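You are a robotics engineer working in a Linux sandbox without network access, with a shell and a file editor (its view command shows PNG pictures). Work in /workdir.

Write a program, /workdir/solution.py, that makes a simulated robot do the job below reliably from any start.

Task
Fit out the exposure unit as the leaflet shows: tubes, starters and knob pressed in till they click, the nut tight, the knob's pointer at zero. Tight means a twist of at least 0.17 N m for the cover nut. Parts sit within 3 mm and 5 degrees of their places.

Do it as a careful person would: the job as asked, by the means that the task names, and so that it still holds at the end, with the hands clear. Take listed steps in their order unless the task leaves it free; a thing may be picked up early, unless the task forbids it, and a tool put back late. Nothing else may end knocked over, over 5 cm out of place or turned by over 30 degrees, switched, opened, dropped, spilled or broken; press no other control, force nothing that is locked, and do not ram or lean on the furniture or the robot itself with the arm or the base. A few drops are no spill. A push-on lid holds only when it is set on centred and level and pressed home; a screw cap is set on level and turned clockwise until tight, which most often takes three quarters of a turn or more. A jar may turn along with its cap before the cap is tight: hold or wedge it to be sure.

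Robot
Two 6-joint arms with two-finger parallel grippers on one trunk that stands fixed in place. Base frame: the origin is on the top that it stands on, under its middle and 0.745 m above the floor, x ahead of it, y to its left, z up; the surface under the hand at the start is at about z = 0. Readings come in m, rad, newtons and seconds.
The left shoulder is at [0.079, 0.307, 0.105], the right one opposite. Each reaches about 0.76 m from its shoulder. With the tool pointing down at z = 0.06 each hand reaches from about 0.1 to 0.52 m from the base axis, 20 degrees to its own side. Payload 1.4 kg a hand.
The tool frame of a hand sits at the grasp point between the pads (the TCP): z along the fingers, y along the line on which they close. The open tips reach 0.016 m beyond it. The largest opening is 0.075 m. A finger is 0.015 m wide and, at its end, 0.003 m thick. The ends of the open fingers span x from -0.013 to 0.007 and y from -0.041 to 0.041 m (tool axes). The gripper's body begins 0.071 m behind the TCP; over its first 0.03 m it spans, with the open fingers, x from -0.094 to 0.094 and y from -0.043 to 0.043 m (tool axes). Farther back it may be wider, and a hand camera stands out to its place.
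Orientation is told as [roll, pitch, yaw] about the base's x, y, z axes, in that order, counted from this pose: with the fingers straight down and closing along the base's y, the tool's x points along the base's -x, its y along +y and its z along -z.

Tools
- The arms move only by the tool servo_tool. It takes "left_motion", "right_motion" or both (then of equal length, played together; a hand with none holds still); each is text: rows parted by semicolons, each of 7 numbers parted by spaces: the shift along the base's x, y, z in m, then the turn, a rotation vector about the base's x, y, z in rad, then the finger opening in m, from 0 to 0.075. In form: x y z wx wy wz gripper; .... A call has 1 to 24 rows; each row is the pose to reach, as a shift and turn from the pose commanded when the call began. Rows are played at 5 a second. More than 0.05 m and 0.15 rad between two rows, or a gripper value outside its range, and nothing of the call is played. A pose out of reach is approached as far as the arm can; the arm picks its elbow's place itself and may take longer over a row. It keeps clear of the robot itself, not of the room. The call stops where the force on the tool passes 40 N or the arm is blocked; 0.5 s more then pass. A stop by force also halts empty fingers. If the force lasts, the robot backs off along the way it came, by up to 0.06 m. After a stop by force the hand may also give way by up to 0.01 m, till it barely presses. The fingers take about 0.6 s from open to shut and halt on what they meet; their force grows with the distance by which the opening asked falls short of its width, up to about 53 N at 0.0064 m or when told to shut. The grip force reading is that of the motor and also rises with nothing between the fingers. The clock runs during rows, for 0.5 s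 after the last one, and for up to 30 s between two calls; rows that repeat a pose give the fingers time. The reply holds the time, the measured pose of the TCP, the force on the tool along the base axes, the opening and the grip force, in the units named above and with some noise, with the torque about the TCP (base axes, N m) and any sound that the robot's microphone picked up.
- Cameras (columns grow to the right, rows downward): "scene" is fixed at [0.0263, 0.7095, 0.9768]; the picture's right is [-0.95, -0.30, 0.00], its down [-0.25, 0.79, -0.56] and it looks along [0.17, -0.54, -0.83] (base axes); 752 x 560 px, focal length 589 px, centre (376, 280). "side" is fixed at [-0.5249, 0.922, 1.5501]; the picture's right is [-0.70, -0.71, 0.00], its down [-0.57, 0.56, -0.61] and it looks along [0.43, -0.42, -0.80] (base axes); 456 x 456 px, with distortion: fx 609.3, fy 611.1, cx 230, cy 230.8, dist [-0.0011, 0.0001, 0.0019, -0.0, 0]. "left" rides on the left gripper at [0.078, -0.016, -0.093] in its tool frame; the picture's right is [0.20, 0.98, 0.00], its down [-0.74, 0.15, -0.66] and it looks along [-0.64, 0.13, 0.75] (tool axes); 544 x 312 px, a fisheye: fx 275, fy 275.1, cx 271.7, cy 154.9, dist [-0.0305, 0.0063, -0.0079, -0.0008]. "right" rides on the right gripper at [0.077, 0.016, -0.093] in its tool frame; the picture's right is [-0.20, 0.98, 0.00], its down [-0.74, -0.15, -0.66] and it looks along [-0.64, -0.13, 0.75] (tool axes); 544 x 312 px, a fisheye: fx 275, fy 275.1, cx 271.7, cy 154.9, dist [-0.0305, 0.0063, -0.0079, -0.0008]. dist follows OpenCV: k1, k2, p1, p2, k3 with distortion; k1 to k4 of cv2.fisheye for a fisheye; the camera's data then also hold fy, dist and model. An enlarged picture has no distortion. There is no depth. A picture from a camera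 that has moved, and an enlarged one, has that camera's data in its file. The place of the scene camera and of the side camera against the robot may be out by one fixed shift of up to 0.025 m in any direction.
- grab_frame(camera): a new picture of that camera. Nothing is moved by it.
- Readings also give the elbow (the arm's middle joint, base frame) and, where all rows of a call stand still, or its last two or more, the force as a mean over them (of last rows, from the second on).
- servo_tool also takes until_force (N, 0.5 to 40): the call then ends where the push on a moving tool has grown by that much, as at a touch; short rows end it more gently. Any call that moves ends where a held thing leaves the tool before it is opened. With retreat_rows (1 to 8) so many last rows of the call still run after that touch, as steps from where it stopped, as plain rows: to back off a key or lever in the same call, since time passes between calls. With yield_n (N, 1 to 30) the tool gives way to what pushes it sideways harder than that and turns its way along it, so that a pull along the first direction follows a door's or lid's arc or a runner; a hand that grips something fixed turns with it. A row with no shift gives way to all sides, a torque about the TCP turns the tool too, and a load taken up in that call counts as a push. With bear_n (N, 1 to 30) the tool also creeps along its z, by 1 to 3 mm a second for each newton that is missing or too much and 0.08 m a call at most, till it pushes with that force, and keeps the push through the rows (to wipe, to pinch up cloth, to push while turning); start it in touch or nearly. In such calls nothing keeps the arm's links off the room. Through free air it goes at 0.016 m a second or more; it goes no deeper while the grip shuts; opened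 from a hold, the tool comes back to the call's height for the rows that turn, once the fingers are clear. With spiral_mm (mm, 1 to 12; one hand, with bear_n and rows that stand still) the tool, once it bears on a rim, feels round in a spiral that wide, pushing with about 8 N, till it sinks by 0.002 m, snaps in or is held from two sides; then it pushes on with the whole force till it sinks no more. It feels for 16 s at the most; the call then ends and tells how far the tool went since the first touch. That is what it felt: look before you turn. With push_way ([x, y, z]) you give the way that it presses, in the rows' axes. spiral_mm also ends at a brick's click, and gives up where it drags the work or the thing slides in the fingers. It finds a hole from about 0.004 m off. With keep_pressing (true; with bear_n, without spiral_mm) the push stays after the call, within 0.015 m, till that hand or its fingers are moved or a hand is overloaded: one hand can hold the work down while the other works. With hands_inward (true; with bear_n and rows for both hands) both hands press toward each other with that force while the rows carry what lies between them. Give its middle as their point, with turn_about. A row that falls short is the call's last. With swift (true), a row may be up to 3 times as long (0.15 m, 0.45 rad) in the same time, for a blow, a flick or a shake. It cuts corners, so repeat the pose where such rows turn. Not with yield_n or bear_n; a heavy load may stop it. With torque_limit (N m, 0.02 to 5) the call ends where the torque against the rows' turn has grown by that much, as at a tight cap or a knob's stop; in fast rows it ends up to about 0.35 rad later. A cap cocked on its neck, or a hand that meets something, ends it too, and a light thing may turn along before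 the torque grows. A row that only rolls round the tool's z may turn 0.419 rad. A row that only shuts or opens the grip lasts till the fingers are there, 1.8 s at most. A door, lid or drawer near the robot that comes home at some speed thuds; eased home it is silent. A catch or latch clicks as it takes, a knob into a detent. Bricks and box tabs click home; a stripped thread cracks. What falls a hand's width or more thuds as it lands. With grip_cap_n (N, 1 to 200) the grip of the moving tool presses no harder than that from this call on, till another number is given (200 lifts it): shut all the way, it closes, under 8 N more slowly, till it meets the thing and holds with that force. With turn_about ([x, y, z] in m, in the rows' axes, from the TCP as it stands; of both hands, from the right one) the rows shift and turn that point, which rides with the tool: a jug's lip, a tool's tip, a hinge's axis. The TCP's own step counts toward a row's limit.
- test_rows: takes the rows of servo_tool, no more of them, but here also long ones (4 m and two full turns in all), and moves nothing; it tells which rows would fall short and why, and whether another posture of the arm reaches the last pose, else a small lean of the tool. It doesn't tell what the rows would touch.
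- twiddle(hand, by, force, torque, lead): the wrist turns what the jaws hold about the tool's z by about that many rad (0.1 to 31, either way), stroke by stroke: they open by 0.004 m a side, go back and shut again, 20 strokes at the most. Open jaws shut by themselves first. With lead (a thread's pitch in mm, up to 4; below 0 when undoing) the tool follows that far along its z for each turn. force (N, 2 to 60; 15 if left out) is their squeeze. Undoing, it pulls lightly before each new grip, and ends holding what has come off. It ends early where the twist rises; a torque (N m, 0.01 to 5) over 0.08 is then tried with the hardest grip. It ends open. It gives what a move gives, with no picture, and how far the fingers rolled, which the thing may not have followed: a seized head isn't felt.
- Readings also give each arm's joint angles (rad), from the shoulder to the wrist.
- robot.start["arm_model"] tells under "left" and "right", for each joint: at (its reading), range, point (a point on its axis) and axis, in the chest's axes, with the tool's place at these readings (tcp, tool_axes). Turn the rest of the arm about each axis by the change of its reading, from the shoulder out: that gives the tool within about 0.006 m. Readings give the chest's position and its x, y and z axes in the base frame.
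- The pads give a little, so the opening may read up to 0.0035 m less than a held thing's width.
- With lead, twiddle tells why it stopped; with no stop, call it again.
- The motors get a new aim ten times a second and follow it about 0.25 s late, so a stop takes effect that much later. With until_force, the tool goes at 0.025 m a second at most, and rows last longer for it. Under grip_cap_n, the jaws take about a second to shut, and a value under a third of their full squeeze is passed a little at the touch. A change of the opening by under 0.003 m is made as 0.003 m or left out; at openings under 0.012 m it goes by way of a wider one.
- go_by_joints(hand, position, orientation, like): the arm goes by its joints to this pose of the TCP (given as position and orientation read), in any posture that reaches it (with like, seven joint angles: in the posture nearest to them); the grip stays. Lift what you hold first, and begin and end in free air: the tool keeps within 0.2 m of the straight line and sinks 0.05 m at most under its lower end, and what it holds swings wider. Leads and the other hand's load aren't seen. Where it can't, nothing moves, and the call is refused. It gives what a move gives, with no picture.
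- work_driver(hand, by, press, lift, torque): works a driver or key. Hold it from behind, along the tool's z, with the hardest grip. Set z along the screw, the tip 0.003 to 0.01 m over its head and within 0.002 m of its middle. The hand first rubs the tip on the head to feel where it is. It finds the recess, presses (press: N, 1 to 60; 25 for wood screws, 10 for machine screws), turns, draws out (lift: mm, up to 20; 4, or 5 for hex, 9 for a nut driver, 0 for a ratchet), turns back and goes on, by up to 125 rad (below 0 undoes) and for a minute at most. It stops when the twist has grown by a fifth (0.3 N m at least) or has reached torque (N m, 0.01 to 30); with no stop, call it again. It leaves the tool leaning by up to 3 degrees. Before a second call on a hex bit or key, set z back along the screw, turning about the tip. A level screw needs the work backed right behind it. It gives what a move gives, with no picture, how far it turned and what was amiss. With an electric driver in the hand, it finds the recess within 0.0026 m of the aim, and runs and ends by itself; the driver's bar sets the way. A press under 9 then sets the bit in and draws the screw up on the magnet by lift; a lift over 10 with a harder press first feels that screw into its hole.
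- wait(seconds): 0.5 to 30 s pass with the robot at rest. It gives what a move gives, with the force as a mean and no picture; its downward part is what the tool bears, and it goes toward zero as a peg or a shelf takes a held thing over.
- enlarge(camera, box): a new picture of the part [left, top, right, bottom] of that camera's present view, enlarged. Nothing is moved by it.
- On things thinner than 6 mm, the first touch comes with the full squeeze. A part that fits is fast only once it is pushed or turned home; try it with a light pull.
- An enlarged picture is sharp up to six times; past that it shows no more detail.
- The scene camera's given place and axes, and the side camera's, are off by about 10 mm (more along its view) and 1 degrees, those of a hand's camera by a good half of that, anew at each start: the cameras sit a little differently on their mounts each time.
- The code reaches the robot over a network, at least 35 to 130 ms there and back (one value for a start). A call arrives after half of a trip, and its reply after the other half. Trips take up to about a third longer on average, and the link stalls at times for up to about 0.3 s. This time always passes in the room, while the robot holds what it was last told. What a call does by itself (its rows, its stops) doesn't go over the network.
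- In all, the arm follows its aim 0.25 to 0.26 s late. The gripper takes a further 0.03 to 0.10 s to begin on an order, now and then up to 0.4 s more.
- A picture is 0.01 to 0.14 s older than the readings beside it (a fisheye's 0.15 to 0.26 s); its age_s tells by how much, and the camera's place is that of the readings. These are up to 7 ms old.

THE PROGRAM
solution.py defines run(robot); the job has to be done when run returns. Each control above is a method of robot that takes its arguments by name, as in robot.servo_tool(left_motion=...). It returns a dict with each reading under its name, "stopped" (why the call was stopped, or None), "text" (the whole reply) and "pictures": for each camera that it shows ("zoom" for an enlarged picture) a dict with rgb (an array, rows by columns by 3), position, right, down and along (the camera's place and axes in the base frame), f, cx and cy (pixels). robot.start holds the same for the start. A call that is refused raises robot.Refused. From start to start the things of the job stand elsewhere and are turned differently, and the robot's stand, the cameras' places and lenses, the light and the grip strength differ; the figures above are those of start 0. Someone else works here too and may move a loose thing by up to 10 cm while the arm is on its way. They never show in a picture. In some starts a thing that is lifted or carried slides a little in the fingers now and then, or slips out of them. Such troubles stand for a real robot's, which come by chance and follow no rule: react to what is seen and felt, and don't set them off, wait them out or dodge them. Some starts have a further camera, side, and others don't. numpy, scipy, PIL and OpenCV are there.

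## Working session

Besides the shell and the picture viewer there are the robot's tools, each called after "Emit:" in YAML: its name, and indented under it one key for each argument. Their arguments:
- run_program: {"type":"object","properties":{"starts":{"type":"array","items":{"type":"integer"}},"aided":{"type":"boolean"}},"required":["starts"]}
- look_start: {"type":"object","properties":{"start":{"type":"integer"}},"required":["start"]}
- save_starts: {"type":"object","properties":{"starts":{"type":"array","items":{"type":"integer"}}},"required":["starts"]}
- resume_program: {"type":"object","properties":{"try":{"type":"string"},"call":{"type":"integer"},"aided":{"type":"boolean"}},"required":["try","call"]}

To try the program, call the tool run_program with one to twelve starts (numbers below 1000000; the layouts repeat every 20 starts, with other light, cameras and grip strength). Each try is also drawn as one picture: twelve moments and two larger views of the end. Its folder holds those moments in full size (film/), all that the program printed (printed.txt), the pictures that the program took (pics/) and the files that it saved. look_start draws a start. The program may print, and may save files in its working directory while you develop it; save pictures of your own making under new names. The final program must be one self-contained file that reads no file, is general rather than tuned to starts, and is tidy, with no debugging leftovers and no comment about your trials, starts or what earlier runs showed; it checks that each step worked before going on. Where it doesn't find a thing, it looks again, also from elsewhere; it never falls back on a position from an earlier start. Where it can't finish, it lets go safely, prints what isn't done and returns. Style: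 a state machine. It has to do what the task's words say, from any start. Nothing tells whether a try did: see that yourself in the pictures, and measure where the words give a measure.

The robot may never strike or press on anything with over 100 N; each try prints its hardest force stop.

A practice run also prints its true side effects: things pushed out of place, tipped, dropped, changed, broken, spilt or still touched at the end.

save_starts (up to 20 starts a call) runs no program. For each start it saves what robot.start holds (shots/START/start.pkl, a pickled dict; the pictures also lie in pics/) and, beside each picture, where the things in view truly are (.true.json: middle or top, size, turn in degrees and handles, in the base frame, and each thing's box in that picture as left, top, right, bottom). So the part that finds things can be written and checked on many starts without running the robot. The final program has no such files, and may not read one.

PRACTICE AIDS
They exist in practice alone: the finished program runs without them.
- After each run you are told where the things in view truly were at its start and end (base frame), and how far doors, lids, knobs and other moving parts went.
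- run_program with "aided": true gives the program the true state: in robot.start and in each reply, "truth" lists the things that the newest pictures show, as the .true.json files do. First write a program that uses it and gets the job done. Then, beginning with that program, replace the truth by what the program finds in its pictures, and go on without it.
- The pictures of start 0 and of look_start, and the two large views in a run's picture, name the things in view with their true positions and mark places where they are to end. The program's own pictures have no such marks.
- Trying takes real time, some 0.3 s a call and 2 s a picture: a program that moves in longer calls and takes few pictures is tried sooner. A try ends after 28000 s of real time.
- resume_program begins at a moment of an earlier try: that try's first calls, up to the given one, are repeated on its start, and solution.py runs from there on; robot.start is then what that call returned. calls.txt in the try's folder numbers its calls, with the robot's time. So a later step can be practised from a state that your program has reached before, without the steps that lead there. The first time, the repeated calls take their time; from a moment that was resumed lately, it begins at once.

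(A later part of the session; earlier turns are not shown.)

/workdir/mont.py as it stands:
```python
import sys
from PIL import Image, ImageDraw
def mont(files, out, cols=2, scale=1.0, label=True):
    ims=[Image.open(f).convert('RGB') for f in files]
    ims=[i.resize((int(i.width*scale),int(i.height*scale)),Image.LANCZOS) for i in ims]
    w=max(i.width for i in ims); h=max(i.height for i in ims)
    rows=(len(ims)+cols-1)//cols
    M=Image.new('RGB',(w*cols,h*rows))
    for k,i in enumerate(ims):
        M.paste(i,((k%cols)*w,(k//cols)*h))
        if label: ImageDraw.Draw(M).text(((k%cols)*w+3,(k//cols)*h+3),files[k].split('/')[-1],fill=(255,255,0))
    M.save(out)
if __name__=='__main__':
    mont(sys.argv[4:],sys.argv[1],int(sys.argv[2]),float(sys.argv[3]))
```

```bash
cd /workdir; sed -n 60,110p runs/013_start4/log.txt | cut -c1-220; echo ....; sed -n 492,520p runs/013_start4/log.txt | cut -c1-220
```

```text
[86]   slide right (0.0 0.0 40.0)(0.0 0.0 0.0) left (0.9 -0.9 5.3)(-0.5 -0.9 0.1) F [ 0.5  0.5 -1.4]
[87]   fit f0087_017_reflector sup 0.71 n 386 moved (-0.2 -1.2 -0.3)(-0.4 0.1 0.1) pri (0.5 1.0 1.1) post (0.2 0.2 0.2)
[87]   HOLD  grip (-0.2 -0.3 0.1)(-0.3 0.0 -0.1) truth-est (0.6 2.8 0.4) yaw -93.0 tilt 1
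[87] STATE shift t 300 cpu 120
[93]   fit f0093_018_reflector sup 0.67 n 385 moved (-0.7 1.1 -0.4)(0.2 0.2 -0.0) pri (0.7 0.9 1.1) post (0.2 0.2 0.2)
[94]   slide right (-0.9 1.2 -30.2)(0.8 0.2 -0.2) left (1.4 1.7 -0.3)(-0.0 -0.1 0.5) F [-0.5  0.8  0.3]
[95]   GROPE  F [-0.4  0.1  1.8]
[97]   fingers right (0.0175,) width 0.0175 0.0 moved (0.1 -0.4 -0.1)(0.0 -0.0 -0.0)
[98] STATE choose t 333 cpu 123
[98] STATE fetch t 333 cpu 124 reflector left cost 11.4 (83.4 -326.9 12.0) -> (-287.5 441.9 12.0) grip (0.0 -24.5 8.4) z [ 0.6428  0.004  -0.766 ]
[104]   fit f0104_019_reflector sup 0.50 n 390 moved (3.2 2.7 1.3)(-0.1 0.3 0.4) pri (5.1 4.4 3.9) post (0.9 1.3 0.2)
[105]   fingers left (np.float64(0.018000000000000002),) width 0.0179 0.0 moved (0.0 -0.3 0.2)(-0.1 -0.1 -0.1)
[106]   slide left (2.1 2.7 -33.0)(0.0 0.5 0.4) left (-0.5 -1.2 2.4)(-0.3 -0.2 -0.2) F [ 2.8 -3.6  0.7]
[107]   fit f0107_020_reflector sup 0.55 n 463 moved (0.3 -0.7 0.5)(0.1 -0.2 0.4) pri (2.6 2.0 1.5) post (0.3 0.3 0.2)
[108]   slide left (-0.4 -2.0 -17.1)(-0.1 -0.5 0.2) left (-2.7 -2.2 -3.5)(-0.1 0.0 -0.2) F [0.2 0.6 0.9]
[112]   home left (-2.7 -2.3 -3.5)(-0.1 0.0 -0.2) -> (-1.2 0.6 -0.0)(-0.0 0.3 -0.6) in 4
[113]   fingers left (0, 200) width 0.0055 54.3 moved (-0.8 0.3 0.4)(0.2 0.0 -0.3)
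[114]   slide left (0.0 0.0 40.0)(0.0 0.0 0.0) left (-2.6 3.3 -4.5)(0.8 0.8 -0.0) F [-4.1  3.8 -3.1]
[115]   fit f0115_021_reflector sup 0.61 n 429 moved (0.3 -0.4 -0.3)(-0.2 0.2 -0.2) pri (0.7 0.9 1.1) post (0.3 0.3 0.2)
[115]   HOLD  grip (0.0 0.7 0.4)(0.2 0.3 0.2) truth-est (-0.8 -0.7 1.0) yaw 124.0 tilt 1
[115] STATE shift t 366 cpu 129
[115] TROUBLE Trouble('the left arm has no free way')
[115] STATE recover t 366 cpu 144
[119]   fit f0119_022_reflector sup 0.70 n 426 moved (0.1 -0.3 -0.2)(0.0 -0.1 0.2) pri (0.7 0.9 1.1) post (0.3 0.3 0.2)
[120]   slide left (0.4 -1.4 -14.1)(-0.8 -0.4 -0.5) left (-0.5 1.0 1.3)(0.0 -0.1 0.2) F [ 4.4 -4.2 -0.9]
[121]   GROPE  F [ 3.7 -5.2  0.2]
[123]   fingers left (0.0175,) width 0.0175 0.1 moved (-0.0 0.0 0.1)(0.0 0.0 0.0)
[124] STATE survey t 403 cpu 148
[129]   fingers right (0.075,) width 0.0750 0.2 moved (0.2 0.1 0.3)(-0.1 0.0 0.2)
[129]  LOOK (82.8 -327.1 10.0) right
[130]  NOTE reflector (82.0 -328.6 12.0) up 1.00 sup 0.67 truth-est (2.0 0.6 -0.0) yaw 123.0 tilt 0
[130] STATE choose t 418 cpu 151
[130] STATE fetch t 418 cpu 153 reflector right cost 8.2 (82.0 -328.6 12.0) -> (67.8 -300.0 12.0) grip (0.0 -2.8 9.4) z [ 0.3629 -0.1837 -0.9135]
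[133]   fit f0133_023_reflector sup 0.54 n 365 moved (0.8 -2.4 -0.4)(-0.2 0.0 0.6) pri (4.4 4.2 1.4) post (0.8 1.2 0.3)
[134]   fingers right (np.float64(0.018000000000000002),) width 0.0181 0.0 moved (1.3 0.2 0.2)(0.2 -0.3 -0.4)
[135]   slide right (-0.9 -1.9 -32.4)(-0.8 0.2 0.9) left (1.1 0.1 -0.3)(-0.2 -0.2 -0.1) F [-0.5 -0.9  1.7]
[136]   fit f0136_024_reflector sup 0.50 n 388 moved (-0.4 1.0 0.6)(0.5 0.1 0.1) pri (2.2 2.0 1.1) post (0.6 1.0 0.3)
[137]   slide right (0.7 0.9 -19.7)(0.3 -0.1 -0.0) left (1.2 -0.3 0.4)(0.2 -0.4 -0.1) F [ 0.7 -0.4  0.7]
[141]   home right (1.3 -0.2 0.4)(0.2 -0.4 -0.1) -> (-0.3 -0.5 -1.7)(0.1 -0.1 0.1) in 4
[142]   fingers right (0, 200) width 0.0055 54.2 moved (0.1 0.3 -0.0)(0.1 0.1 -0.0)
[143]   slide right (0.0 0.0 40.0)(0.0 0.0 0.0) left (0.1 -0.6 4.6)(0.1 -0.6 -0.2) F [-0.7 -0.5 -2.8]
[144]   fit f0144_025_reflector sup 0.53 n 322 moved (0.7 -0.8 0.4)(-0.1 -0.0 -0.2) pri (0.6 0.9 1.0) post (0.1 0.2 0.2)
[144]   HOLD  grip (0.1 -1.2 1.3)(-0.0 0.0 0.2) truth-est (-1.2 1.8 -1.4) yaw 123.0 tilt 1
[144] STATE shift t 446 cpu 157
[148]   fit f0148_026_reflector sup 0.51 n 325 moved (0.3 -0.0 0.4)(-0.1 -0.2 -0.1) pri (0.9 0.5 1.0) post (0.3 0.2 0.2)
[149]   slide right (0.4 -0.5 -25.6)(-0.3 0.4 -0.4) left (1.1 -0.8 -1.1)(-0.1 0.1 0.0) F [-0.5 -0.8  1.2]
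[150]   GROPE  F [-0.3  0.8  2.8]
[152]   fingers right (0.0175,) width 0.0175 0.1 moved (0.1 -0.3 0.1)(-0.0 0.0 -0.1)
[153] STATE choose t 469 cpu 160
[153] STATE fetch t 469 cpu 160 reflector left cost 3.0 (66.1 -299.4 12.0) -> (0.0 41.0 18.0) grip (0.0 43.7 8.9) z [ 0.     -0.5299 -0.848 ]
[157]   fingers left (0.075,) width 0.0750 0.1 moved (0.5 1.0 0.4)(-0.0 -0.0 0.0)
....
[524] STATE check t 1260 cpu 271
[525]   fit f0525_136_unit sup 0.57 n 397 moved (0.9 0.1 0.2)(0.1 -0.0 -0.1) pri (1.5 1.5 0.8) post (0.5 0.2 0.4)
[526]   fit f0526_137_starter sup 0.64 n 137 moved (0.1 0.1 -0.3)(0.3 0.9 0.0) pri (3.0 3.0 3.0) post (0.4 0.1 0.3)
[526]  RESULT starter truth-est (0.0 0.0 0.5) yaw -152.0 tilt 0
[526] STATE choose t 1260 cpu 272
[526] STATE fetch t 1260 cpu 272 timer cover right cost 0.8 (-186.1 -72.6 13.0) -> (0.0 -122.0 60.0) grip (33.2 0.0 12.6) z [ 0.5299  0.     -0.848 ]
[530]   fingers right (0.075,) width 0.0750 0.1 moved (-0.8 0.7 0.0)(0.1 -0.5 -0.1)
[531]   fit f0531_138_timercover sup 0.59 n 180 moved (-0.4 -0.2 -0.1)(-0.2 0.1 -0.2) pri (4.2 4.3 1.2) post (0.2 0.4 0.3)
[532]   fingers right (np.float64(0.0215),) width 0.0213 0.0 moved (-0.5 -0.0 0.2)(-0.1 0.1 0.1)
[533]   slide right (1.3 -0.6 -31.4)(-0.3 0.2 -0.1) left (0.3 -0.3 -1.8)(-0.2 -0.2 0.0) F [-1.2  0.3  1.7]
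[534]   fit f0534_139_timercover sup 0.61 n 172 moved (-0.2 0.1 0.1)(-0.1 -0.1 -0.0) pri (1.8 2.1 0.9) post (0.2 0.4 0.2)
[535]   slide right (0.1 -0.2 -21.7)(-0.3 -0.3 -0.0) left (-0.5 0.8 -0.9)(-0.0 -0.2 0.1) F [0.4 0.4 1.2]
[535]   home right (-0.4 0.7 -0.9)(-0.0 -0.2 0.1) -> (-0.4 0.7 -0.9)(-0.0 -0.2 0.1) in 0
[536]   fingers right (0, 200) width 0.0000 38.9 moved (-0.1 0.2 -0.4)(0.1 -0.0 0.0)
[536] TROUBLE Trouble('the fingers missed the timer cover')
[536] STATE recover t 1280 cpu 273
[538]   fingers right (0.012,) width 0.0120 0.1 moved (-0.0 0.2 0.2)(0.1 -0.1 -0.0)
[539] STATE survey t 1285 cpu 273
[544]   fingers left (0.075,) width 0.0747 0.1 moved (0.0 -0.2 -1.1)(0.3 -0.2 -0.3)
[544]  LOOK (-186.6 -72.7 10.0) left
[545]  NOTE timer cover (-185.7 -73.6 13.0) up 1.00 sup 0.76 truth-est (0.7 0.6 -0.0) yaw 178.0 tilt 0
[545] STATE choose t 1302 cpu 277
[545] STATE fetch t 1302 cpu 277 timer cover left cost 1.2 (-185.7 -73.6 13.0) -> (0.0 -122.0 60.0) grip (34.3 0.0 13.2) z [ 0.4067  0.     -0.9135]
[547]   fit f0547_140_timercover sup 0.69 n 200 moved (-0.2 -0.6 0.0)(0.1 -0.3 -0.2) pri (4.8 5.3 1.2) post (0.1 0.4 0.3)
[548]   fingers left (np.float64(0.0215),) width 0.0215 0.0 moved (0.3 -0.1 0.3)(0.0 0.1 0.3)
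[549]   slide left (-0.6 -0.0 -30.2)(-0.2 -0.2 -0.7) left (1.1 -1.6 -0.8)(-0.1 -0.1 -0.2) F [0.4 0.3 2.1]
[550]   fit f0550_141_timercover sup 0.76 n 181 moved (0.0 0.4 0.3)(0.0 0.2 0.0) pri (2.6 3.0 0.9) post (0.1 0.4 0.2)
[551]   slide left (1.2 -1.2 -20.5)(-0.1 0.1 -0.2) left (0.8 -1.5 0.1)(-0.2 -0.4 0.1) F [-0.5  0.   2.7]
[555]   home left (0.9 -1.5 0.1)(-0.2 -0.4 0.1) -> (0.9 -1.2 0.1)(-0.1 -0.5 0.1) in 4
```

```bash
cd /workdir; sed -n 56,90p runs/013_start6/log.txt | cut -c1-220; echo ....; sed -n 196,215p runs/013_start6/log.txt | cut -c1-220; echo ....; sed -n 538,560p runs/013_start6/log.txt | cut -c1-220; grep NOTE runs/013_start6/log.txt | cut -c1-200
```

```text
[92]  LOOK (-250.0 -330.0 10.0) left
[95]  LOOK (150.0 -330.0 10.0) right
[97]  LOOK (-40.0 -550.0 10.0) right
[101]  LOOK (-250.0 -550.0 10.0) left
[105]  LOOK (150.0 -550.0 10.0) right
[106] STATE choose t 368 cpu 132
[106] STATE fetch t 368 cpu 133 reflector right cost 7.2 (122.7 -418.5 12.0) -> (-13.8 -392.5 12.0) grip (0.0 1.9 9.7) z [ 0.2644 -0.0777 -0.9613]
[108]   fit f0108_015_reflector sup 0.60 n 346 moved (-1.7 -0.3 0.5)(-0.6 0.1 -0.1) pri (5.0 4.4 2.2) post (0.7 1.0 0.3)
[109]   fingers right (np.float64(0.018000000000000002),) width 0.0179 0.1 moved (1.7 1.2 0.3)(0.2 -0.5 0.1)
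[110]   slide right (-3.5 -2.0 -32.9)(-0.8 0.9 -0.1) left (-0.7 2.6 0.3)(0.5 0.3 0.3) F [0.2 0.1 1.1]
[111]   fit f0111_016_reflector sup 0.56 n 344 moved (-0.5 0.2 -0.2)(0.3 0.0 0.1) pri (2.9 2.3 1.2) post (0.6 0.9 0.3)
[112]   slide right (-1.2 2.8 -19.9)(0.8 0.3 0.4) left (-0.1 0.4 1.3)(-0.0 -0.3 -0.1) F [-0.4 -0.1  0.4]
[114]   home right (-0.1 0.4 1.3)(-0.0 -0.3 -0.1) -> (1.1 -0.1 0.6)(0.1 -0.5 -0.0) in 2
[115]   fingers right (0, 200) width 0.0056 51.8 moved (1.4 0.5 1.1)(0.1 -0.2 0.1)
[116]   slide right (0.0 0.0 40.0)(0.0 0.0 0.0) left (-0.1 -0.3 5.5)(0.3 -0.8 -0.0) F [ 0.6 -0.8 -2.8]
[117]   fit f0117_017_reflector sup 0.61 n 273 moved (-0.5 -0.3 -0.3)(-0.4 0.1 -0.3) pri (0.6 0.8 1.0) post (0.4 0.6 0.3)
[117]   HOLD  grip (-0.2 0.0 -0.3)(-0.0 -0.2 0.3) truth-est (-0.2 1.7 -1.0) yaw 54.0 tilt 1
[117] STATE shift t 390 cpu 138
[120]   fit f0120_018_reflector sup 0.49 n 295 moved (-0.5 0.2 -0.4)(0.0 0.4 -0.1) pri (1.0 0.4 1.0) post (0.7 0.2 0.3)
[121] TROUBLE Trouble('something is under the right hand')
[121] STATE recover t 404 cpu 141
[124]   fit f0124_019_reflector sup 0.54 n 297 moved (-0.4 -0.5 -0.2)(-3.7 2.4 -0.0) pri (0.6 0.8 1.0) post (0.4 0.7 0.2)
[125]   slide right (1.8 -2.0 -28.2)(3.2 -2.2 -0.3) left (-0.3 0.1 3.8)(0.2 -0.5 -0.1) F [ 3.5  1.5 -0.6]
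[126]   GROPE  F [3.8 2.3 1.1]
[128]   fingers right (0.0176,) width 0.0174 0.0 moved (-0.1 0.3 0.0)(-0.0 -0.0 0.1)
[129] STATE survey t 425 cpu 145
[132]   fingers right (0.075,) width 0.0750 0.1 moved (0.3 0.2 0.6)(0.2 -0.1 -0.0)
[132]  LOOK (122.6 -418.9 10.0) right
[135]  LOOK (150.0 -330.0 10.0) right
[136]  NOTE reflector (121.1 -418.9 12.0) up 1.00 sup 0.74 truth-est (1.9 1.9 -0.0) yaw 54.0 tilt 0
[136] STATE choose t 449 cpu 157
[136] STATE fetch t 449 cpu 159 reflector right cost 7.7 (121.1 -418.9 12.0) -> (92.9 -417.6 12.0) grip (0.0 -1.9 9.7) z [ 0.1529 -0.2293 -0.9613]
[138]   fit f0138_020_reflector sup 0.60 n 352 moved (1.1 -0.3 0.1)(-0.6 0.1 0.1) pri (4.3 4.2 1.3) post (0.7 1.0 0.3)
[139]   fingers right (np.float64(0.018000000000000002),) width 0.0182 0.0 moved (1.3 -0.0 -0.2)(0.1 -0.1 -0.0)
[140]   slide right (0.1 -2.1 -33.9)(-0.5 0.5 -0.0) left (-0.0 1.7 -2.0)(0.7 0.2 0.1) F [-0.9  0.4  1.8]
....
[247]   fit f0247_052_unit sup 0.75 n 316 moved (0.4 0.8 0.1)(0.0 -0.1 0.0) pri (1.4 1.2 0.5) post (0.2 0.6 0.2)
[248]   fit f0248_053_tube sup 0.92 n 130 moved (-0.1 0.4 1.0)(0.2 0.0 0.1) pri (3.0 3.1 3.0) post (0.2 2.5 0.8)
[248]  RESULT tube truth-est (-0.0 -0.0 0.3) yaw 90.0 tilt 14
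[248] STATE choose t 692 cpu 190
[248] TROUBLE Trouble('no way was found to grip the tube')
[248] STATE recover t 692 cpu 193
[250]   fingers left (0.0263,) width 0.0263 0.1 moved (0.0 0.0 0.0)(0.0 0.0 0.0)
[251] STATE survey t 701 cpu 193
[254]   fingers left (0.075,) width 0.0750 0.0 moved (0.0 0.1 0.5)(-0.1 -0.3 0.1)
[254]  LOOK (-53.0 333.0 10.0) left
[255]  NOTE tube (-54.2 323.7 19.1) up 0.00 sup 0.89 truth-est (-1.8 1.3 -0.1) yaw -90.0 tilt 0
[256]  LOOK (-40.0 330.0 10.0) left
[258]  LOOK (-250.0 330.0 10.0) left
[259]  NOTE tube (-163.6 324.0 19.1) up 0.00 sup 0.86 truth-est (-0.4 1.0 -0.1) yaw -90.0 tilt 0
[259] STATE choose t 726 cpu 201
[259] STATE fetch t 726 cpu 201 tube left cost 0.4 (-163.6 324.0 19.1) -> (29.0 41.0 27.7) grip (9.0 0.0 0.0) z [ 0.  0. -1.]
[261]   fit f0261_054_tube sup 0.91 n 153 moved (0.4 1.6 0.2)(-0.3 -0.0 -1.1) pri (4.4 4.3 1.2) post (0.1 2.0 0.7)
[262]   fingers left (np.float64(0.027),) width 0.0272 0.0 moved (0.6 1.3 -0.1)(0.1 -0.2 0.2)
[263]   slide left (0.1 -0.5 -29.8)(-0.3 0.1 -1.5) left (1.3 0.5 -0.2)(0.1 -0.0 0.2) F [-0.7 -0.9  1.7]
[264]   fit f0264_055_tube sup 0.91 n 159 moved (-0.5 -0.2 -0.1)(-0.1 0.0 -0.1) pri (2.2 2.0 0.9) post (0.1 1.5 0.5)
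....
[577]   fit f0577_142_unit sup 0.73 n 407 moved (0.6 0.8 0.1)(0.1 -0.0 0.1) pri (1.5 1.4 0.4) post (0.4 0.2 0.3)
[578]   fit f0578_143_timercover sup 0.69 n 204 moved (-1.4 -0.6 3.1)(1.2 0.3 0.0) pri (3.0 3.0 3.0) post (0.4 0.1 0.3)
[578]  RESULT timer cover truth-est (-1.0 0.0 0.0) yaw -90.0 tilt 0
[578] STATE choose t 1392 cpu 303
[578] TROUBLE Trouble('no way was found to grip the nut')
[578] STATE recover t 1392 cpu 306
[580]   fingers left (0.0215,) width 0.0216 0.1 moved (0.0 0.1 0.0)(-0.0 0.0 0.0)
[581] STATE survey t 1401 cpu 306
[584]   fingers left (0.075,) width 0.0745 0.1 moved (-0.3 0.4 -0.4)(0.0 0.1 -0.0)
[584]  LOOK (-173.0 -279.9 10.0) left
[586]  NOTE nut (-172.8 -277.8 8.0) up 1.00 sup 0.71 truth-est (0.8 0.8 -0.0) yaw -172.0 tilt 0
[586] STATE choose t 1408 cpu 308
[586] STATE fetch t 1408 cpu 308 nut left cost 0.4 (-172.8 -277.8 8.0) -> (0.0 -122.0 67.0) grip (-3.7 0.0 11.2) z [ 0.3522 -0.2034 -0.9135]
[588]   fit f0588_144_nut sup 0.64 n 111 moved (-0.9 0.9 0.3)(0.3 0.4 -0.0) pri (4.2 4.2 1.2) post (0.1 0.3 0.3)
[589]   fingers left (np.float64(0.035199999999999995),) width 0.0353 0.0 moved (-0.3 0.1 -0.3)(-0.0 -0.0 0.1)
[590]   slide left (-0.5 -0.7 -28.8)(0.1 0.3 -0.3) left (1.3 -1.9 -0.5)(0.0 0.1 0.1) F [1.  0.1 1.7]
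[591]   fit f0591_145_nut sup 0.68 n 131 moved (-0.6 0.0 0.3)(-0.0 -0.1 -0.0) pri (2.0 2.0 0.9) post (0.1 0.2 0.2)
[592]   slide left (0.7 -1.9 -20.1)(0.0 -0.0 0.0) left (0.0 0.9 -1.3)(0.0 -0.0 0.0) F [ 0.8 -0.7  1.4]
[593]   home left (0.0 0.9 -1.3)(0.0 -0.0 0.0) -> (0.6 0.1 1.0)(-0.1 -0.1 0.4) in 1
[594]   fingers left (0, 200) width 0.0227 52.1 moved (-0.1 -0.0 -0.3)(-0.0 -0.0 -0.0)
[595]   slide left (0.0 0.0 40.0)(0.0 0.0 0.0) left (0.2 -1.0 3.0)(-0.6 -0.0 0.1) F [ 0.7  0.2 -3.1]
[596]   fit f0596_146_nut sup 0.77 n 94 moved (-0.0 -0.2 0.0)(-0.1 0.0 0.0) pri (0.4 1.0 1.0) post (0.1 0.2 0.1)
[596]   HOLD (-174.8 -154.2 -17.9)(0.8 0.3 -0.0) grip (-0.3 0.1 -1.0)(0.0 0.2 -0.0) truth-est (1.8 0.2 -0.1) yaw -172.0 tilt 0
[35]  NOTE knob (-144.8 -375.6 9.0) up 1.00 sup 0.87 truth-est (-0.2 0.6 -0.0) yaw -160.0 tilt 0
[36]  NOTE nut (-173.0 -279.9 3.6) up 0.98 sup 0.90 truth-est (1.0 2.9 4.4) yaw -172.0 tilt 0
[37]  NOTE starter (-53.3 -306.7 10.6) up 0.00 sup 0.78 truth-est (1.3 -0.3 0.4) yaw 72.0 tilt 90
[38]  NOTE starter (-80.4 -212.5 10.6) up 0.00 sup 0.80 truth-est (1.4 -0.5 0.4) yaw 136.0 tilt 90
[39]  NOTE starter (-77.3 -439.5 10.6) up 0.00 sup 0.75 truth-est (0.3 -1.5 0.4) yaw 88.0 tilt 90
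[39]  NOTE reflector (122.7 -418.5 12.0) up 1.00 sup 0.76 truth-est (-0.7 1.5 -0.0) yaw 54.0 tilt 0
[42]  NOTE starter (-133.4 -540.3 4.5) up -0.00 sup 0.82 truth-est (4.4 -1.7 -2.5) yaw -87.0 tilt 90
[48]  NOTE timer cover (59.8 -217.7 13.0) up 1.00 sup 0.63 truth-est (0.2 0.7 -0.0) yaw -90.0 tilt 0
[52]  NOTE tube (-91.9 326.0 19.2) up 0.00 sup 0.87 truth-est (-0.1 -1.0 -0.2) yaw -90.0 tilt 0
[52]  NOTE tube (-128.0 325.7 19.2) up 0.00 sup 0.87 truth-est (0.0 -0.7 -0.2) yaw -90.0 tilt 0
[52]  NOTE tube (-53.0 333.0 8.5) up -0.01 sup 0.85 truth-est (-3.0 -8.0 10.5) yaw -90.0 tilt 0
[54]  NOTE pane (111.8 366.4 9.0) up 1.00 sup 0.81 truth-est (-2.8 -1.4 -0.0) yaw -4.0 tilt 0
[136]  NOTE reflector (121.1 -418.9 12.0) up 1.00 sup 0.74 truth-est (1.9 1.9 -0.0) yaw 54.0 tilt 0
[255]  NOTE tube (-54.2 323.7 19.1) up 0.00 sup 0.89 truth-est (-1.8 1.3 -0.1) yaw -90.0 tilt 0
[259]  NOTE tube (-163.6 324.0 19.1) up 0.00 sup 0.86 truth-est (-0.4 1.0 -0.1) yaw -90.0 tilt 0
[586]  NOTE nut (-172.8 -277.8 8.0) up 1.00 sup 0.71 truth-est (0.8 0.8 -0.0) yaw -172.0 tilt 0
```

```bash
cd /workdir; grep "NOTE" runs/013_start4/log.txt | cut -c1-160; python3 mont.py /tmp/m.png 4 0.7 runs/013_start4/f0531*.jpg runs/013_start4/f0534*.jpg runs/013_start4/f0547*.jpg runs/013_start4/f0550*.jpg runs/013_start6/f0117*.jpg runs/013_start6/f0120*.jpg runs/013_start6/f0124*.jpg  runs/013_start7/f0080*.jpg; sed -n 48,60p runs/013_start7/log.txt | cut -c1-200;  grep "NOTE" runs/013_start7/log.txt | cut -c1-160
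```

```text
[35]  NOTE nut (-166.8 -205.1 8.0) up 1.00 sup 0.84 truth-est (-0.2 0.1 -0.0) yaw 100.0 tilt 0
[36]  NOTE starter (-63.1 -267.4 10.6) up 0.00 sup 0.75 truth-est (-0.9 -0.6 0.4) yaw -179.0 tilt 90
[37]  NOTE starter (-92.5 -220.3 10.6) up 0.00 sup 0.77 truth-est (-0.5 -0.7 0.4) yaw -155.0 tilt 90
[38]  NOTE starter (-87.7 -347.3 10.6) up 0.00 sup 0.78 truth-est (-1.3 -0.7 0.4) yaw -44.0 tilt 90
[39]  NOTE starter (-33.9 -437.1 10.6) up 0.00 sup 0.82 truth-est (-2.1 -0.9 0.4) yaw -38.0 tilt 90
[39]  NOTE reflector (159.6 -368.3 12.0) up 1.00 sup 0.69 truth-est (-1.6 1.3 -0.0) yaw -93.0 tilt 0
[44]  NOTE knob (-195.8 -395.5 9.0) up 1.00 sup 0.85 truth-est (1.8 1.5 -0.0) yaw -122.0 tilt 0
[52]  NOTE tube (-95.3 326.8 19.1) up 0.00 sup 0.85 truth-est (3.3 -1.8 -0.1) yaw -90.0 tilt 0
[52]  NOTE tube (-59.5 326.8 19.2) up 0.00 sup 0.85 truth-est (3.5 -1.8 -0.2) yaw -90.0 tilt 0
[54]  NOTE pane (79.3 339.7 9.0) up 1.00 sup 0.84 truth-est (2.7 -3.7 -0.0) yaw -90.0 tilt 0
[57]  NOTE timer cover (-186.1 -72.6 13.0) up 1.00 sup 0.59 truth-est (1.1 -0.4 -0.0) yaw 178.0 tilt 0
[71]  NOTE tube (-124.0 349.4 11.9) up -0.07 sup 0.84 truth-est (-4.0 -24.4 7.1) yaw -90.0 tilt 0
[75]  NOTE tube (-169.2 327.6 19.1) up -0.00 sup 0.83 truth-est (5.2 -2.6 -0.1) yaw -90.0 tilt 0
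[130]  NOTE reflector (82.0 -328.6 12.0) up 1.00 sup 0.67 truth-est (2.0 0.6 -0.0) yaw 123.0 tilt 0
[545]  NOTE timer cover (-185.7 -73.6 13.0) up 1.00 sup 0.76 truth-est (0.7 0.6 -0.0) yaw 178.0 tilt 0
[73]  LOOK (-250.0 110.0 10.0) right
[74]  NOTE tube (-49.2 328.5 19.1) up -0.00 sup 0.70 truth-est (-6.8 -3.5 -0.1) yaw -90.0 tilt 0
[74] STATE choose t 256 cpu 103
[74] STATE fetch t 256 cpu 103 reflector right cost 1.9 (102.4 -411.8 12.0) -> (0.0 41.0 18.0) grip (0.0 -36.3 8.9) z [ 0.      0.5299 -0.848 ]
[77]   fit f0077_015_reflector sup 0.55 n 288 moved (-1.3 -2.1 -1.2)(-0.5 0.7 0.1) pri (5.4 4.8 2.8) post (0.8 0.5 0.5)
[78]   fingers right (np.float64(0.018000000000000002),) width 0.0184 0.1 moved (-0.0 -0.1 -1.0)(-0.1 0.0 0.4)
[79]   slide right (-1.1 -0.8 -32.7)(-0.1 0.6 -0.3) left (0.2 -1.4 -2.4)(-0.1 0.3 -0.2) F [ 0.2 -1.   1.9]
[80]   fit f0080_016_reflector sup 0.46 n 360 moved (-0.2 1.1 0.5)(0.2 -0.3 0.1) pri (3.0 2.6 1.3) post (0.9 0.5 0.5)
[80] TROUBLE Trouble('the reflector is not where it was')
[80] STATE recover t 271 cpu 106
[82]   fingers right (np.float64(0.018000000000000002),) width 0.0184 0.1 moved (0.0 0.0 0.0)(0.0 0.0 0.0)
[83] STATE survey t 276 cpu 106
[85]   fingers right (0.075,) width 0.0752 0.1 moved (-0.8 0.0 -0.0)(0.6 0.1 -0.4)
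[35]  NOTE knob (-145.5 -376.6 8.6) up 1.00 sup 0.82 truth-est (0.5 1.6 0.4) yaw -160.0 tilt 0
[36]  NOTE nut (-207.5 -110.2 -5.7) up 0.99 sup 0.77 truth-est (2.5 -2.8 6.7) yaw -33.0 tilt 15
[36]  NOTE timer cover (58.5 -217.6 13.0) up 1.00 sup 0.80 truth-est (1.5 0.6 -0.0) yaw -90.0 tilt 0
[37]  NOTE starter (-67.5 -327.8 10.9) up 0.00 sup 0.77 truth-est (0.5 -1.2 0.1) yaw 67.0 tilt 90
[38]  NOTE starter (-117.6 -263.8 10.6) up 0.00 sup 0.73 truth-est (0.6 -1.2 0.4) yaw 134.0 tilt 90
[39]  NOTE starter (-96.0 -428.6 10.6) up 0.00 sup 0.70 truth-est (-0.0 -0.4 0.4) yaw 108.0 tilt 90
[40]  NOTE starter (-83.8 -384.1 14.8) up 1.00 sup 0.84 truth-est (-1.2 1.1 3.2) yaw -90.0 tilt 0
[47]  NOTE reflector (102.4 -411.8 12.0) up 1.00 sup 0.78 truth-est (2.6 2.8 -0.0) yaw 150.0 tilt 0
[52]  NOTE tube (-127.1 334.2 19.2) up -0.00 sup 0.86 truth-est (-0.9 -9.2 -0.2) yaw -90.0 tilt 0
[52]  NOTE tube (-163.3 326.5 19.1) up -0.00 sup 0.87 truth-est (-0.7 -1.5 -0.1) yaw -90.0 tilt 0
[54]  NOTE pane (118.3 382.9 9.0) up 1.00 sup 0.85 truth-est (-1.3 -3.9 -0.0) yaw -163.0 tilt 0
[64]  NOTE tube (-91.4 331.9 19.1) up 0.00 sup 0.85 truth-est (-0.6 -6.9 -0.1) yaw -90.0 tilt 0
[74]  NOTE tube (-49.2 328.5 19.1) up -0.00 sup 0.70 truth-est (-6.8 -3.5 -0.1) yaw -90.0 tilt 0
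[86]  NOTE reflector (102.8 -412.5 12.0) up 1.00 sup 0.62 truth-est (2.2 3.5 -0.0) yaw 150.0 tilt 0
[498]  NOTE timer cover (53.8 -217.6 13.0) up 1.00 sup 0.69 truth-est (2.2 -0.4 -0.0) yaw -90.0 tilt 0
[546]  NOTE nut (-205.2 -114.1 0.6) up 0.97 sup 0.67 truth-est (0.2 1.1 0.4) yaw -33.0 tilt 15
[611]  NOTE nut (-152.6 -161.1 8.0) up 1.00 sup 0.83 truth-est (-0.4 0.1 -0.0) yaw 78.0 tilt 0
```

View /tmp/m.png

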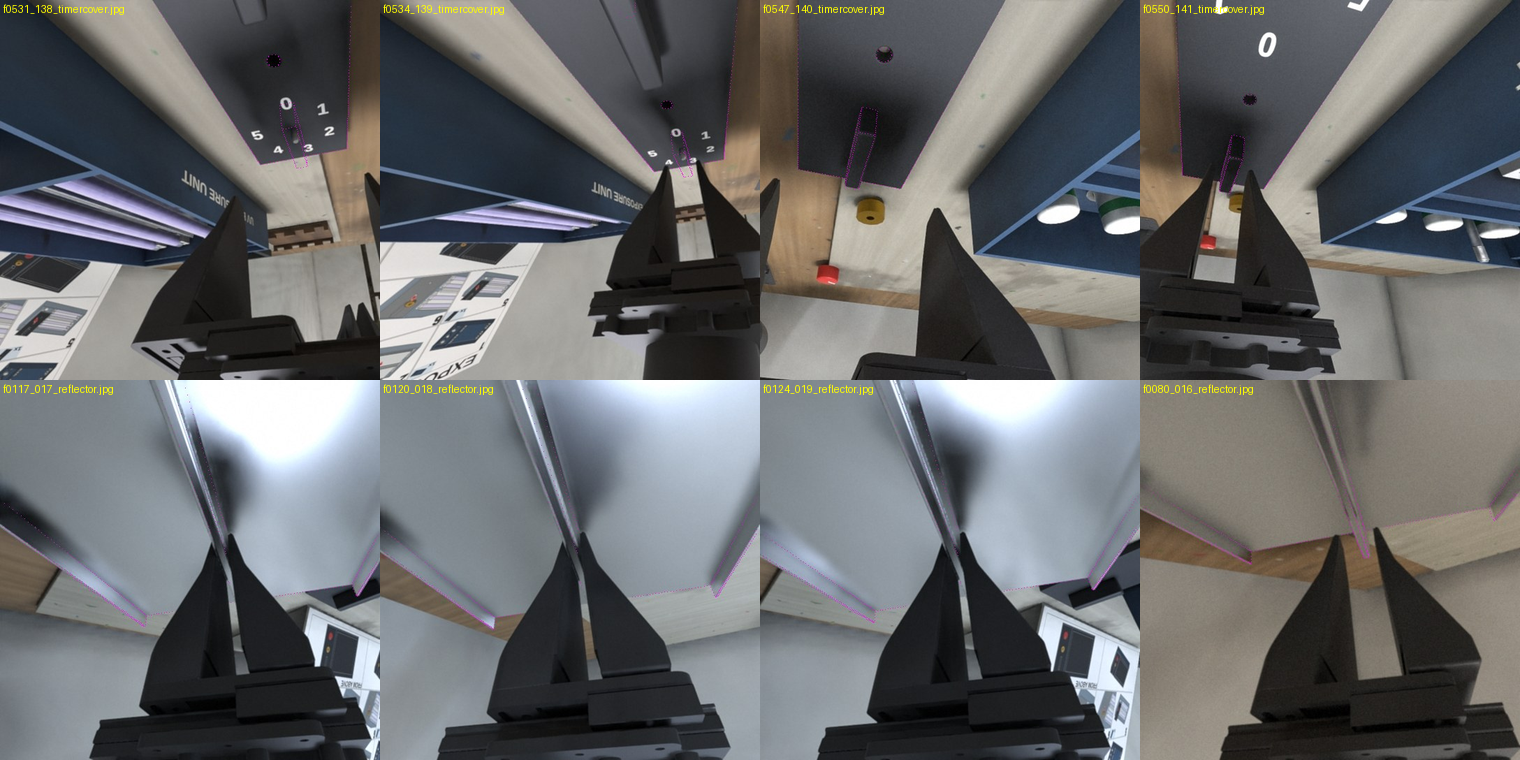

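```bash
cd /workdir; sed -n 452,484p runs/013_start7/log.txt | cut -c1-190; echo ...; sed -n 556,592p runs/013_start7/log.txt | cut -c1-190
```

```text
[457]   slide right (1.7 -4.3 -18.2)(7.7 1.2 -0.0) left (-0.4 -1.7 1.4)(-0.2 -0.5 -0.0) F [ 3.   2.5 -0.8]
[458]   fit f0458_130_unit sup 0.83 n 48 moved (0.2 -0.5 0.1)(-0.0 -0.0 0.0) pri (1.2 0.9 0.7) post (0.5 0.4 0.4)
[458]   fit f0458_131_timercover sup 0.54 n 134 moved (-0.8 -0.1 -0.0)(0.2 0.2 0.2) pri (1.0 0.7 1.4) post (0.4 0.2 0.3)
[458]   HOLD (0.0 -2.0 22.9)(7.9 0.6 -0.0) grip (-0.7 0.1 -0.3)(-0.2 -0.6 -0.1) truth-est (-0.0 -0.0 0.1) yaw -90.0 tilt 8
[460]   home right (0.1 -2.2 1.0)(-0.4 -0.6 -0.0) -> (0.4 0.3 -0.7)(-0.2 -0.1 -0.3) in 2
[462]   GROPE (-0.3 5.7 18.3)(2.6 -1.4 0.5) F [2.3 1.8 7.6]
[464]   slide right (0.0 0.0 16.7)(0.0 0.0 0.0) left (0.3 -0.1 -0.3)(-0.1 0.1 -0.1) F [-1.9 -2.4 -3. ]
[466]   fit f0466_132_unit sup 0.82 n 103 moved (-0.2 -0.2 -0.2)(-0.0 0.0 -0.1) pri (1.6 1.4 0.7) post (0.5 0.5 0.4)
[467]   fit f0467_133_unit sup 0.79 n 60 moved (0.1 0.1 -0.0)(-0.0 -0.0 0.1) pri (0.5 0.5 0.4) post (0.4 0.3 0.4)
[467]   fit f0467_134_timercover sup 0.60 n 136 moved (-0.8 0.1 0.0)(-0.0 0.4 0.0) pri (1.0 0.7 1.4) post (0.3 0.2 0.2)
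[467]   HOLD (-0.0 -0.2 40.1)(-0.1 -0.5 0.0) grip (-0.7 -0.1 -0.4)(0.0 -0.7 -0.0) truth-est (0.0 0.2 -0.1) yaw -90.0 tilt 1
[468]   slide right (0.2 -5.7 -16.6)(7.6 0.5 0.0) left (-0.4 -0.3 2.4)(0.0 -0.3 -0.0) F [3.9 2.8 0.2]
[469]   fit f0469_135_unit sup 0.84 n 57 moved (0.5 -0.2 0.0)(-0.0 -0.1 -0.0) pri (1.2 1.0 0.7) post (0.5 0.4 0.4)
[469]   fit f0469_136_timercover sup 0.56 n 137 moved (-0.8 0.0 0.2)(0.1 0.5 0.1) pri (1.0 0.7 1.4) post (0.4 0.2 0.2)
[469]   HOLD (-0.0 -3.7 21.8)(7.6 0.5 0.0) grip (-0.7 -0.0 -0.5)(-0.1 -0.8 0.0) truth-est (0.0 -0.3 0.2) yaw -90.0 tilt 7
[471]   home right (0.1 -0.4 2.1)(-0.1 -0.5 -0.0) -> (0.0 0.4 -0.2)(-0.1 0.2 0.1) in 2
[473]   GROPE (0.2 6.2 22.4)(2.5 -1.9 0.4) F [1.8 2.1 7.7]
[475]   slide right (0.0 0.0 12.6)(0.0 0.0 0.0) left (0.3 0.5 0.6)(-0.0 0.1 0.0) F [-2.8 -1.9 -3.1]
[477]   fit f0477_137_unit sup 0.80 n 102 moved (-0.0 0.1 -0.0)(-0.0 0.0 -0.1) pri (1.6 1.4 0.7) post (0.5 0.6 0.4)
[478]   fit f0478_138_unit sup 0.81 n 60 moved (0.0 0.0 0.0)(-0.0 -0.0 0.1) pri (0.5 0.6 0.4) post (0.4 0.3 0.4)
[478]   fit f0478_139_timercover sup 0.60 n 141 moved (-0.1 -0.2 -3.5)(0.5 3.0 0.5) pri (1.0 0.7 1.4) post (0.4 0.2 0.2)
[478]   HOLD (-0.0 -0.8 36.9)(0.7 1.5 0.5) grip (-1.4 0.3 3.0)(-0.5 -3.3 -0.4) truth-est (-1.0 0.8 0.1) yaw -90.0 tilt 2
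[479]   slide right (1.7 -3.0 -13.1)(2.4 0.2 -0.5) left (-0.8 -0.6 1.0)(0.0 -0.1 -0.2) F [3.4 2.7 0.8]
[480]   fit f0480_140_unit sup 0.78 n 110 moved (-0.1 -0.7 0.0)(-0.0 -0.0 0.1) pri (1.0 0.8 0.6) post (0.4 0.2 0.4)
[480]   fit f0480_141_timercover sup 0.60 n 142 moved (-0.2 -0.0 -3.1)(0.9 2.9 0.6) pri (1.0 0.7 1.4) post (0.4 0.2 0.2)
[480]   HOLD (2.3 -1.6 23.3)(3.4 1.9 0.0) grip (-1.4 0.2 2.7)(-0.9 -3.2 -0.4) truth-est (-1.3 -0.4 -0.3) yaw -90.0 tilt 4
[482]   home right (-0.6 -1.3 0.7)(-0.3 -0.1 -0.0) -> (-0.9 0.3 -0.6)(-0.1 0.2 0.2) in 2
[484]   GROPE (-0.8 2.4 18.8)(1.2 -1.6 0.3) F [2.4 1.7 6.7]
[486]   slide right (0.0 0.0 16.2)(0.0 0.0 0.0) left (0.9 -0.5 -4.4)(-0.2 0.1 -0.1) F [-2.5 -1.4 -3.5]
[486] TROUBLE Trouble('the timer cover does not go in')
[486] STATE recover t 1116 cpu 224
[490]   fit f0490_142_timercover sup 0.35 n 136 moved (-0.2 -0.8 -1.9)(-1.6 0.9 0.6) pri (1.0 0.7 1.4) post (0.5 0.2 0.4)
[491]   slide right (2.0 1.3 -23.2)(0.8 4.5 0.3) left (-0.3 2.0 -3.7)(-0.3 0.9 0.1) F [-4.7 -1.4 -2.1]
...
[563]   slide left (-5.7 1.6 -2.9)(-7.6 -10.9 -0.1) left (1.4 -0.0 3.2)(-0.8 -0.3 -0.1) F [ 2.6 -2.3 -0.2]
[564]   fit f0564_164_unit sup 0.84 n 204 moved (-0.5 -0.0 0.2)(-0.1 0.1 0.1) pri (1.2 1.3 0.7) post (0.3 0.1 0.3)
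[564]   fit f0564_165_nut sup 0.75 n 78 moved (0.3 -0.1 0.6)(-0.1 0.3 -0.1) pri (0.9 0.6 1.0) post (0.3 0.2 0.1)
[564]   HOLD (-4.4 2.0 12.0)(-5.2 -10.1 0.0) grip (-0.7 -0.0 -1.5)(0.3 0.2 0.0) truth-est (0.4 0.0 -0.0) yaw 125.0 tilt 12
[566]   home left (1.0 -0.1 3.8)(-0.8 -0.3 0.0) -> (0.5 -0.6 1.4)(-0.0 0.3 -0.8) in 2
[568]   GROPE (5.8 -1.8 11.6)(-1.4 -1.0 -0.0) F [ 4.4 -2.6  3.2]
[570]   slide left (0.0 0.0 13.4)(0.0 0.0 0.0) left (1.2 1.4 -6.2)(0.4 0.3 0.3) F [-2.9  3.6 -2.7]
[572]   fit f0572_166_unit sup 0.78 n 368 moved (-0.0 -0.5 0.1)(-0.0 -0.0 0.1) pri (1.5 1.5 0.7) post (0.5 0.2 0.4)
[573]   fit f0573_167_unit sup 0.87 n 267 moved (0.1 0.1 0.0)(-0.0 -0.0 -0.1) pri (0.5 0.2 0.4) post (0.3 0.1 0.3)
[573]   fit f0573_168_nut sup 0.82 n 76 moved (0.2 -0.1 0.6)(-0.0 0.6 -0.0) pri (0.9 0.6 1.0) post (0.3 0.1 0.2)
[573]   HOLD (-0.1 -0.3 31.7)(-0.6 -0.3 -0.0) grip (-0.5 0.0 -1.6)(0.3 -0.1 -0.0) truth-est (0.1 0.3 -0.7) yaw 125.0 tilt 1
[574]   slide left (-5.8 0.3 -16.8)(0.5 -11.7 0.1) left (0.4 0.7 2.3)(-0.5 -0.1 0.3) F [ 2.5 -4.5  0.3]
[575]   fit f0575_169_unit sup 0.89 n 198 moved (0.2 0.1 0.4)(-0.1 -0.0 -0.0) pri (1.0 1.1 0.6) post (0.3 0.1 0.3)
[575]   fit f0575_170_nut sup 0.75 n 78 moved (0.4 -0.3 0.5)(-0.1 0.5 -0.0) pri (0.9 0.6 1.0) post (0.3 0.1 0.1)
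[575]   HOLD (-4.4 -1.1 12.8)(0.4 -12.0 0.0) grip (-0.8 0.0 -1.5)(0.4 0.0 0.0) truth-est (-0.6 0.1 0.2) yaw 124.0 tilt 12
[577]   home left (0.3 1.0 3.0)(-0.5 0.0 0.3) -> (-0.2 0.2 -1.1)(-0.7 0.6 1.0) in 2
[579]   GROPE (6.1 1.0 11.5)(-0.4 -1.4 0.0) F [ 3.3 -3.4  2.4]
[581]   slide left (0.0 0.0 13.5)(0.0 0.0 0.0) left (0.0 0.2 -0.7)(0.3 0.2 -0.0) F [-3.1  3.1 -2. ]
[585]   fit f0585_171_unit sup 0.78 n 419 moved (-0.2 0.1 0.0)(0.0 0.0 0.3) pri (1.5 1.4 0.6) post (0.4 0.2 0.3)
[586]   fit f0586_172_unit sup 0.85 n 213 moved (0.2 -0.1 -0.0)(-0.0 0.0 -0.0) pri (0.4 0.2 0.3) post (0.2 0.1 0.3)
[586]   fit f0586_173_nut sup 0.81 n 78 moved (0.2 -0.1 0.6)(-0.1 0.5 0.0) pri (0.9 0.6 1.0) post (0.3 0.1 0.2)
[586]   HOLD (0.5 0.9 18.7)(0.3 0.6 0.0) grip (-0.5 0.0 -1.6)(0.3 0.0 0.0) truth-est (0.5 0.1 0.3) yaw 125.0 tilt 1
[587]   slide left (-5.8 2.1 -4.0)(-6.3 -11.0 0.0) left (-0.9 -1.6 4.7)(-0.6 -0.6 -0.3) F [ 4.1 -4.1  0.5]
[588]   fit f0588_174_unit sup 0.85 n 186 moved (0.0 0.1 0.2)(-0.0 0.0 -0.1) pri (1.1 1.1 0.6) post (0.3 0.1 0.3)
[588]   fit f0588_175_nut sup 0.75 n 78 moved (0.2 -0.1 0.6)(-0.1 0.5 -0.1) pri (0.9 0.6 1.0) post (0.3 0.2 0.1)
[588]   HOLD (-2.5 3.5 10.8)(-5.3 -9.9 0.0) grip (-0.6 0.0 -1.6)(0.3 0.0 0.0) truth-est (-0.5 -0.5 0.2) yaw 125.0 tilt 11
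[589]   home left (-0.9 -1.5 5.1)(-0.6 -0.6 -0.3) -> (0.6 -0.1 -0.1)(0.2 -0.2 -0.5) in 1
[591]   GROPE (3.8 -4.2 11.6)(-1.4 -1.2 0.0) F [ 4.3 -3.9  3.7]
[593]   slide left (0.0 0.0 13.4)(0.0 0.0 0.0) left (-1.0 0.5 -3.2)(0.5 0.4 -0.0) F [-2.4  4.3 -3.3]
[595]   fit f0595_176_unit sup 0.78 n 372 moved (-0.4 -0.9 -0.1)(-0.0 0.0 -0.1) pri (1.5 1.5 0.6) post (0.5 0.2 0.3)
[596]   fit f0596_177_unit sup 0.85 n 245 moved (0.1 0.0 -0.0)(-0.0 0.0 -0.1) pri (0.5 0.2 0.3) post (0.3 0.1 0.3)
[596]   fit f0596_178_nut sup 0.80 n 76 moved (0.2 -0.1 0.5)(-0.1 0.7 -0.0) pri (0.9 0.6 1.0) post (0.3 0.2 0.2)
[596]   HOLD (0.8 0.8 30.7)(-0.6 -0.4 0.0) grip (-0.5 0.0 -1.6)(0.4 -0.1 -0.0) truth-est (0.2 0.2 -0.7) yaw 126.0 tilt 1
[597] TROUBLE Trouble('something is under the left hand')
[597] STATE recover t 1353 cpu 259
[601]   fit f0601_179_nut sup 0.79 n 89 moved (0.0 -0.4 0.4)(0.4 0.6 0.1) pri (0.4 1.0 1.0) post (0.1 0.2 0.2)
[602]   slide left (0.6 0.4 -25.6)(0.4 -0.1 -0.0) left (1.7 -0.6 -4.7)(0.7 0.2 0.1) F [ 1.1 -1.8  1.6]
```

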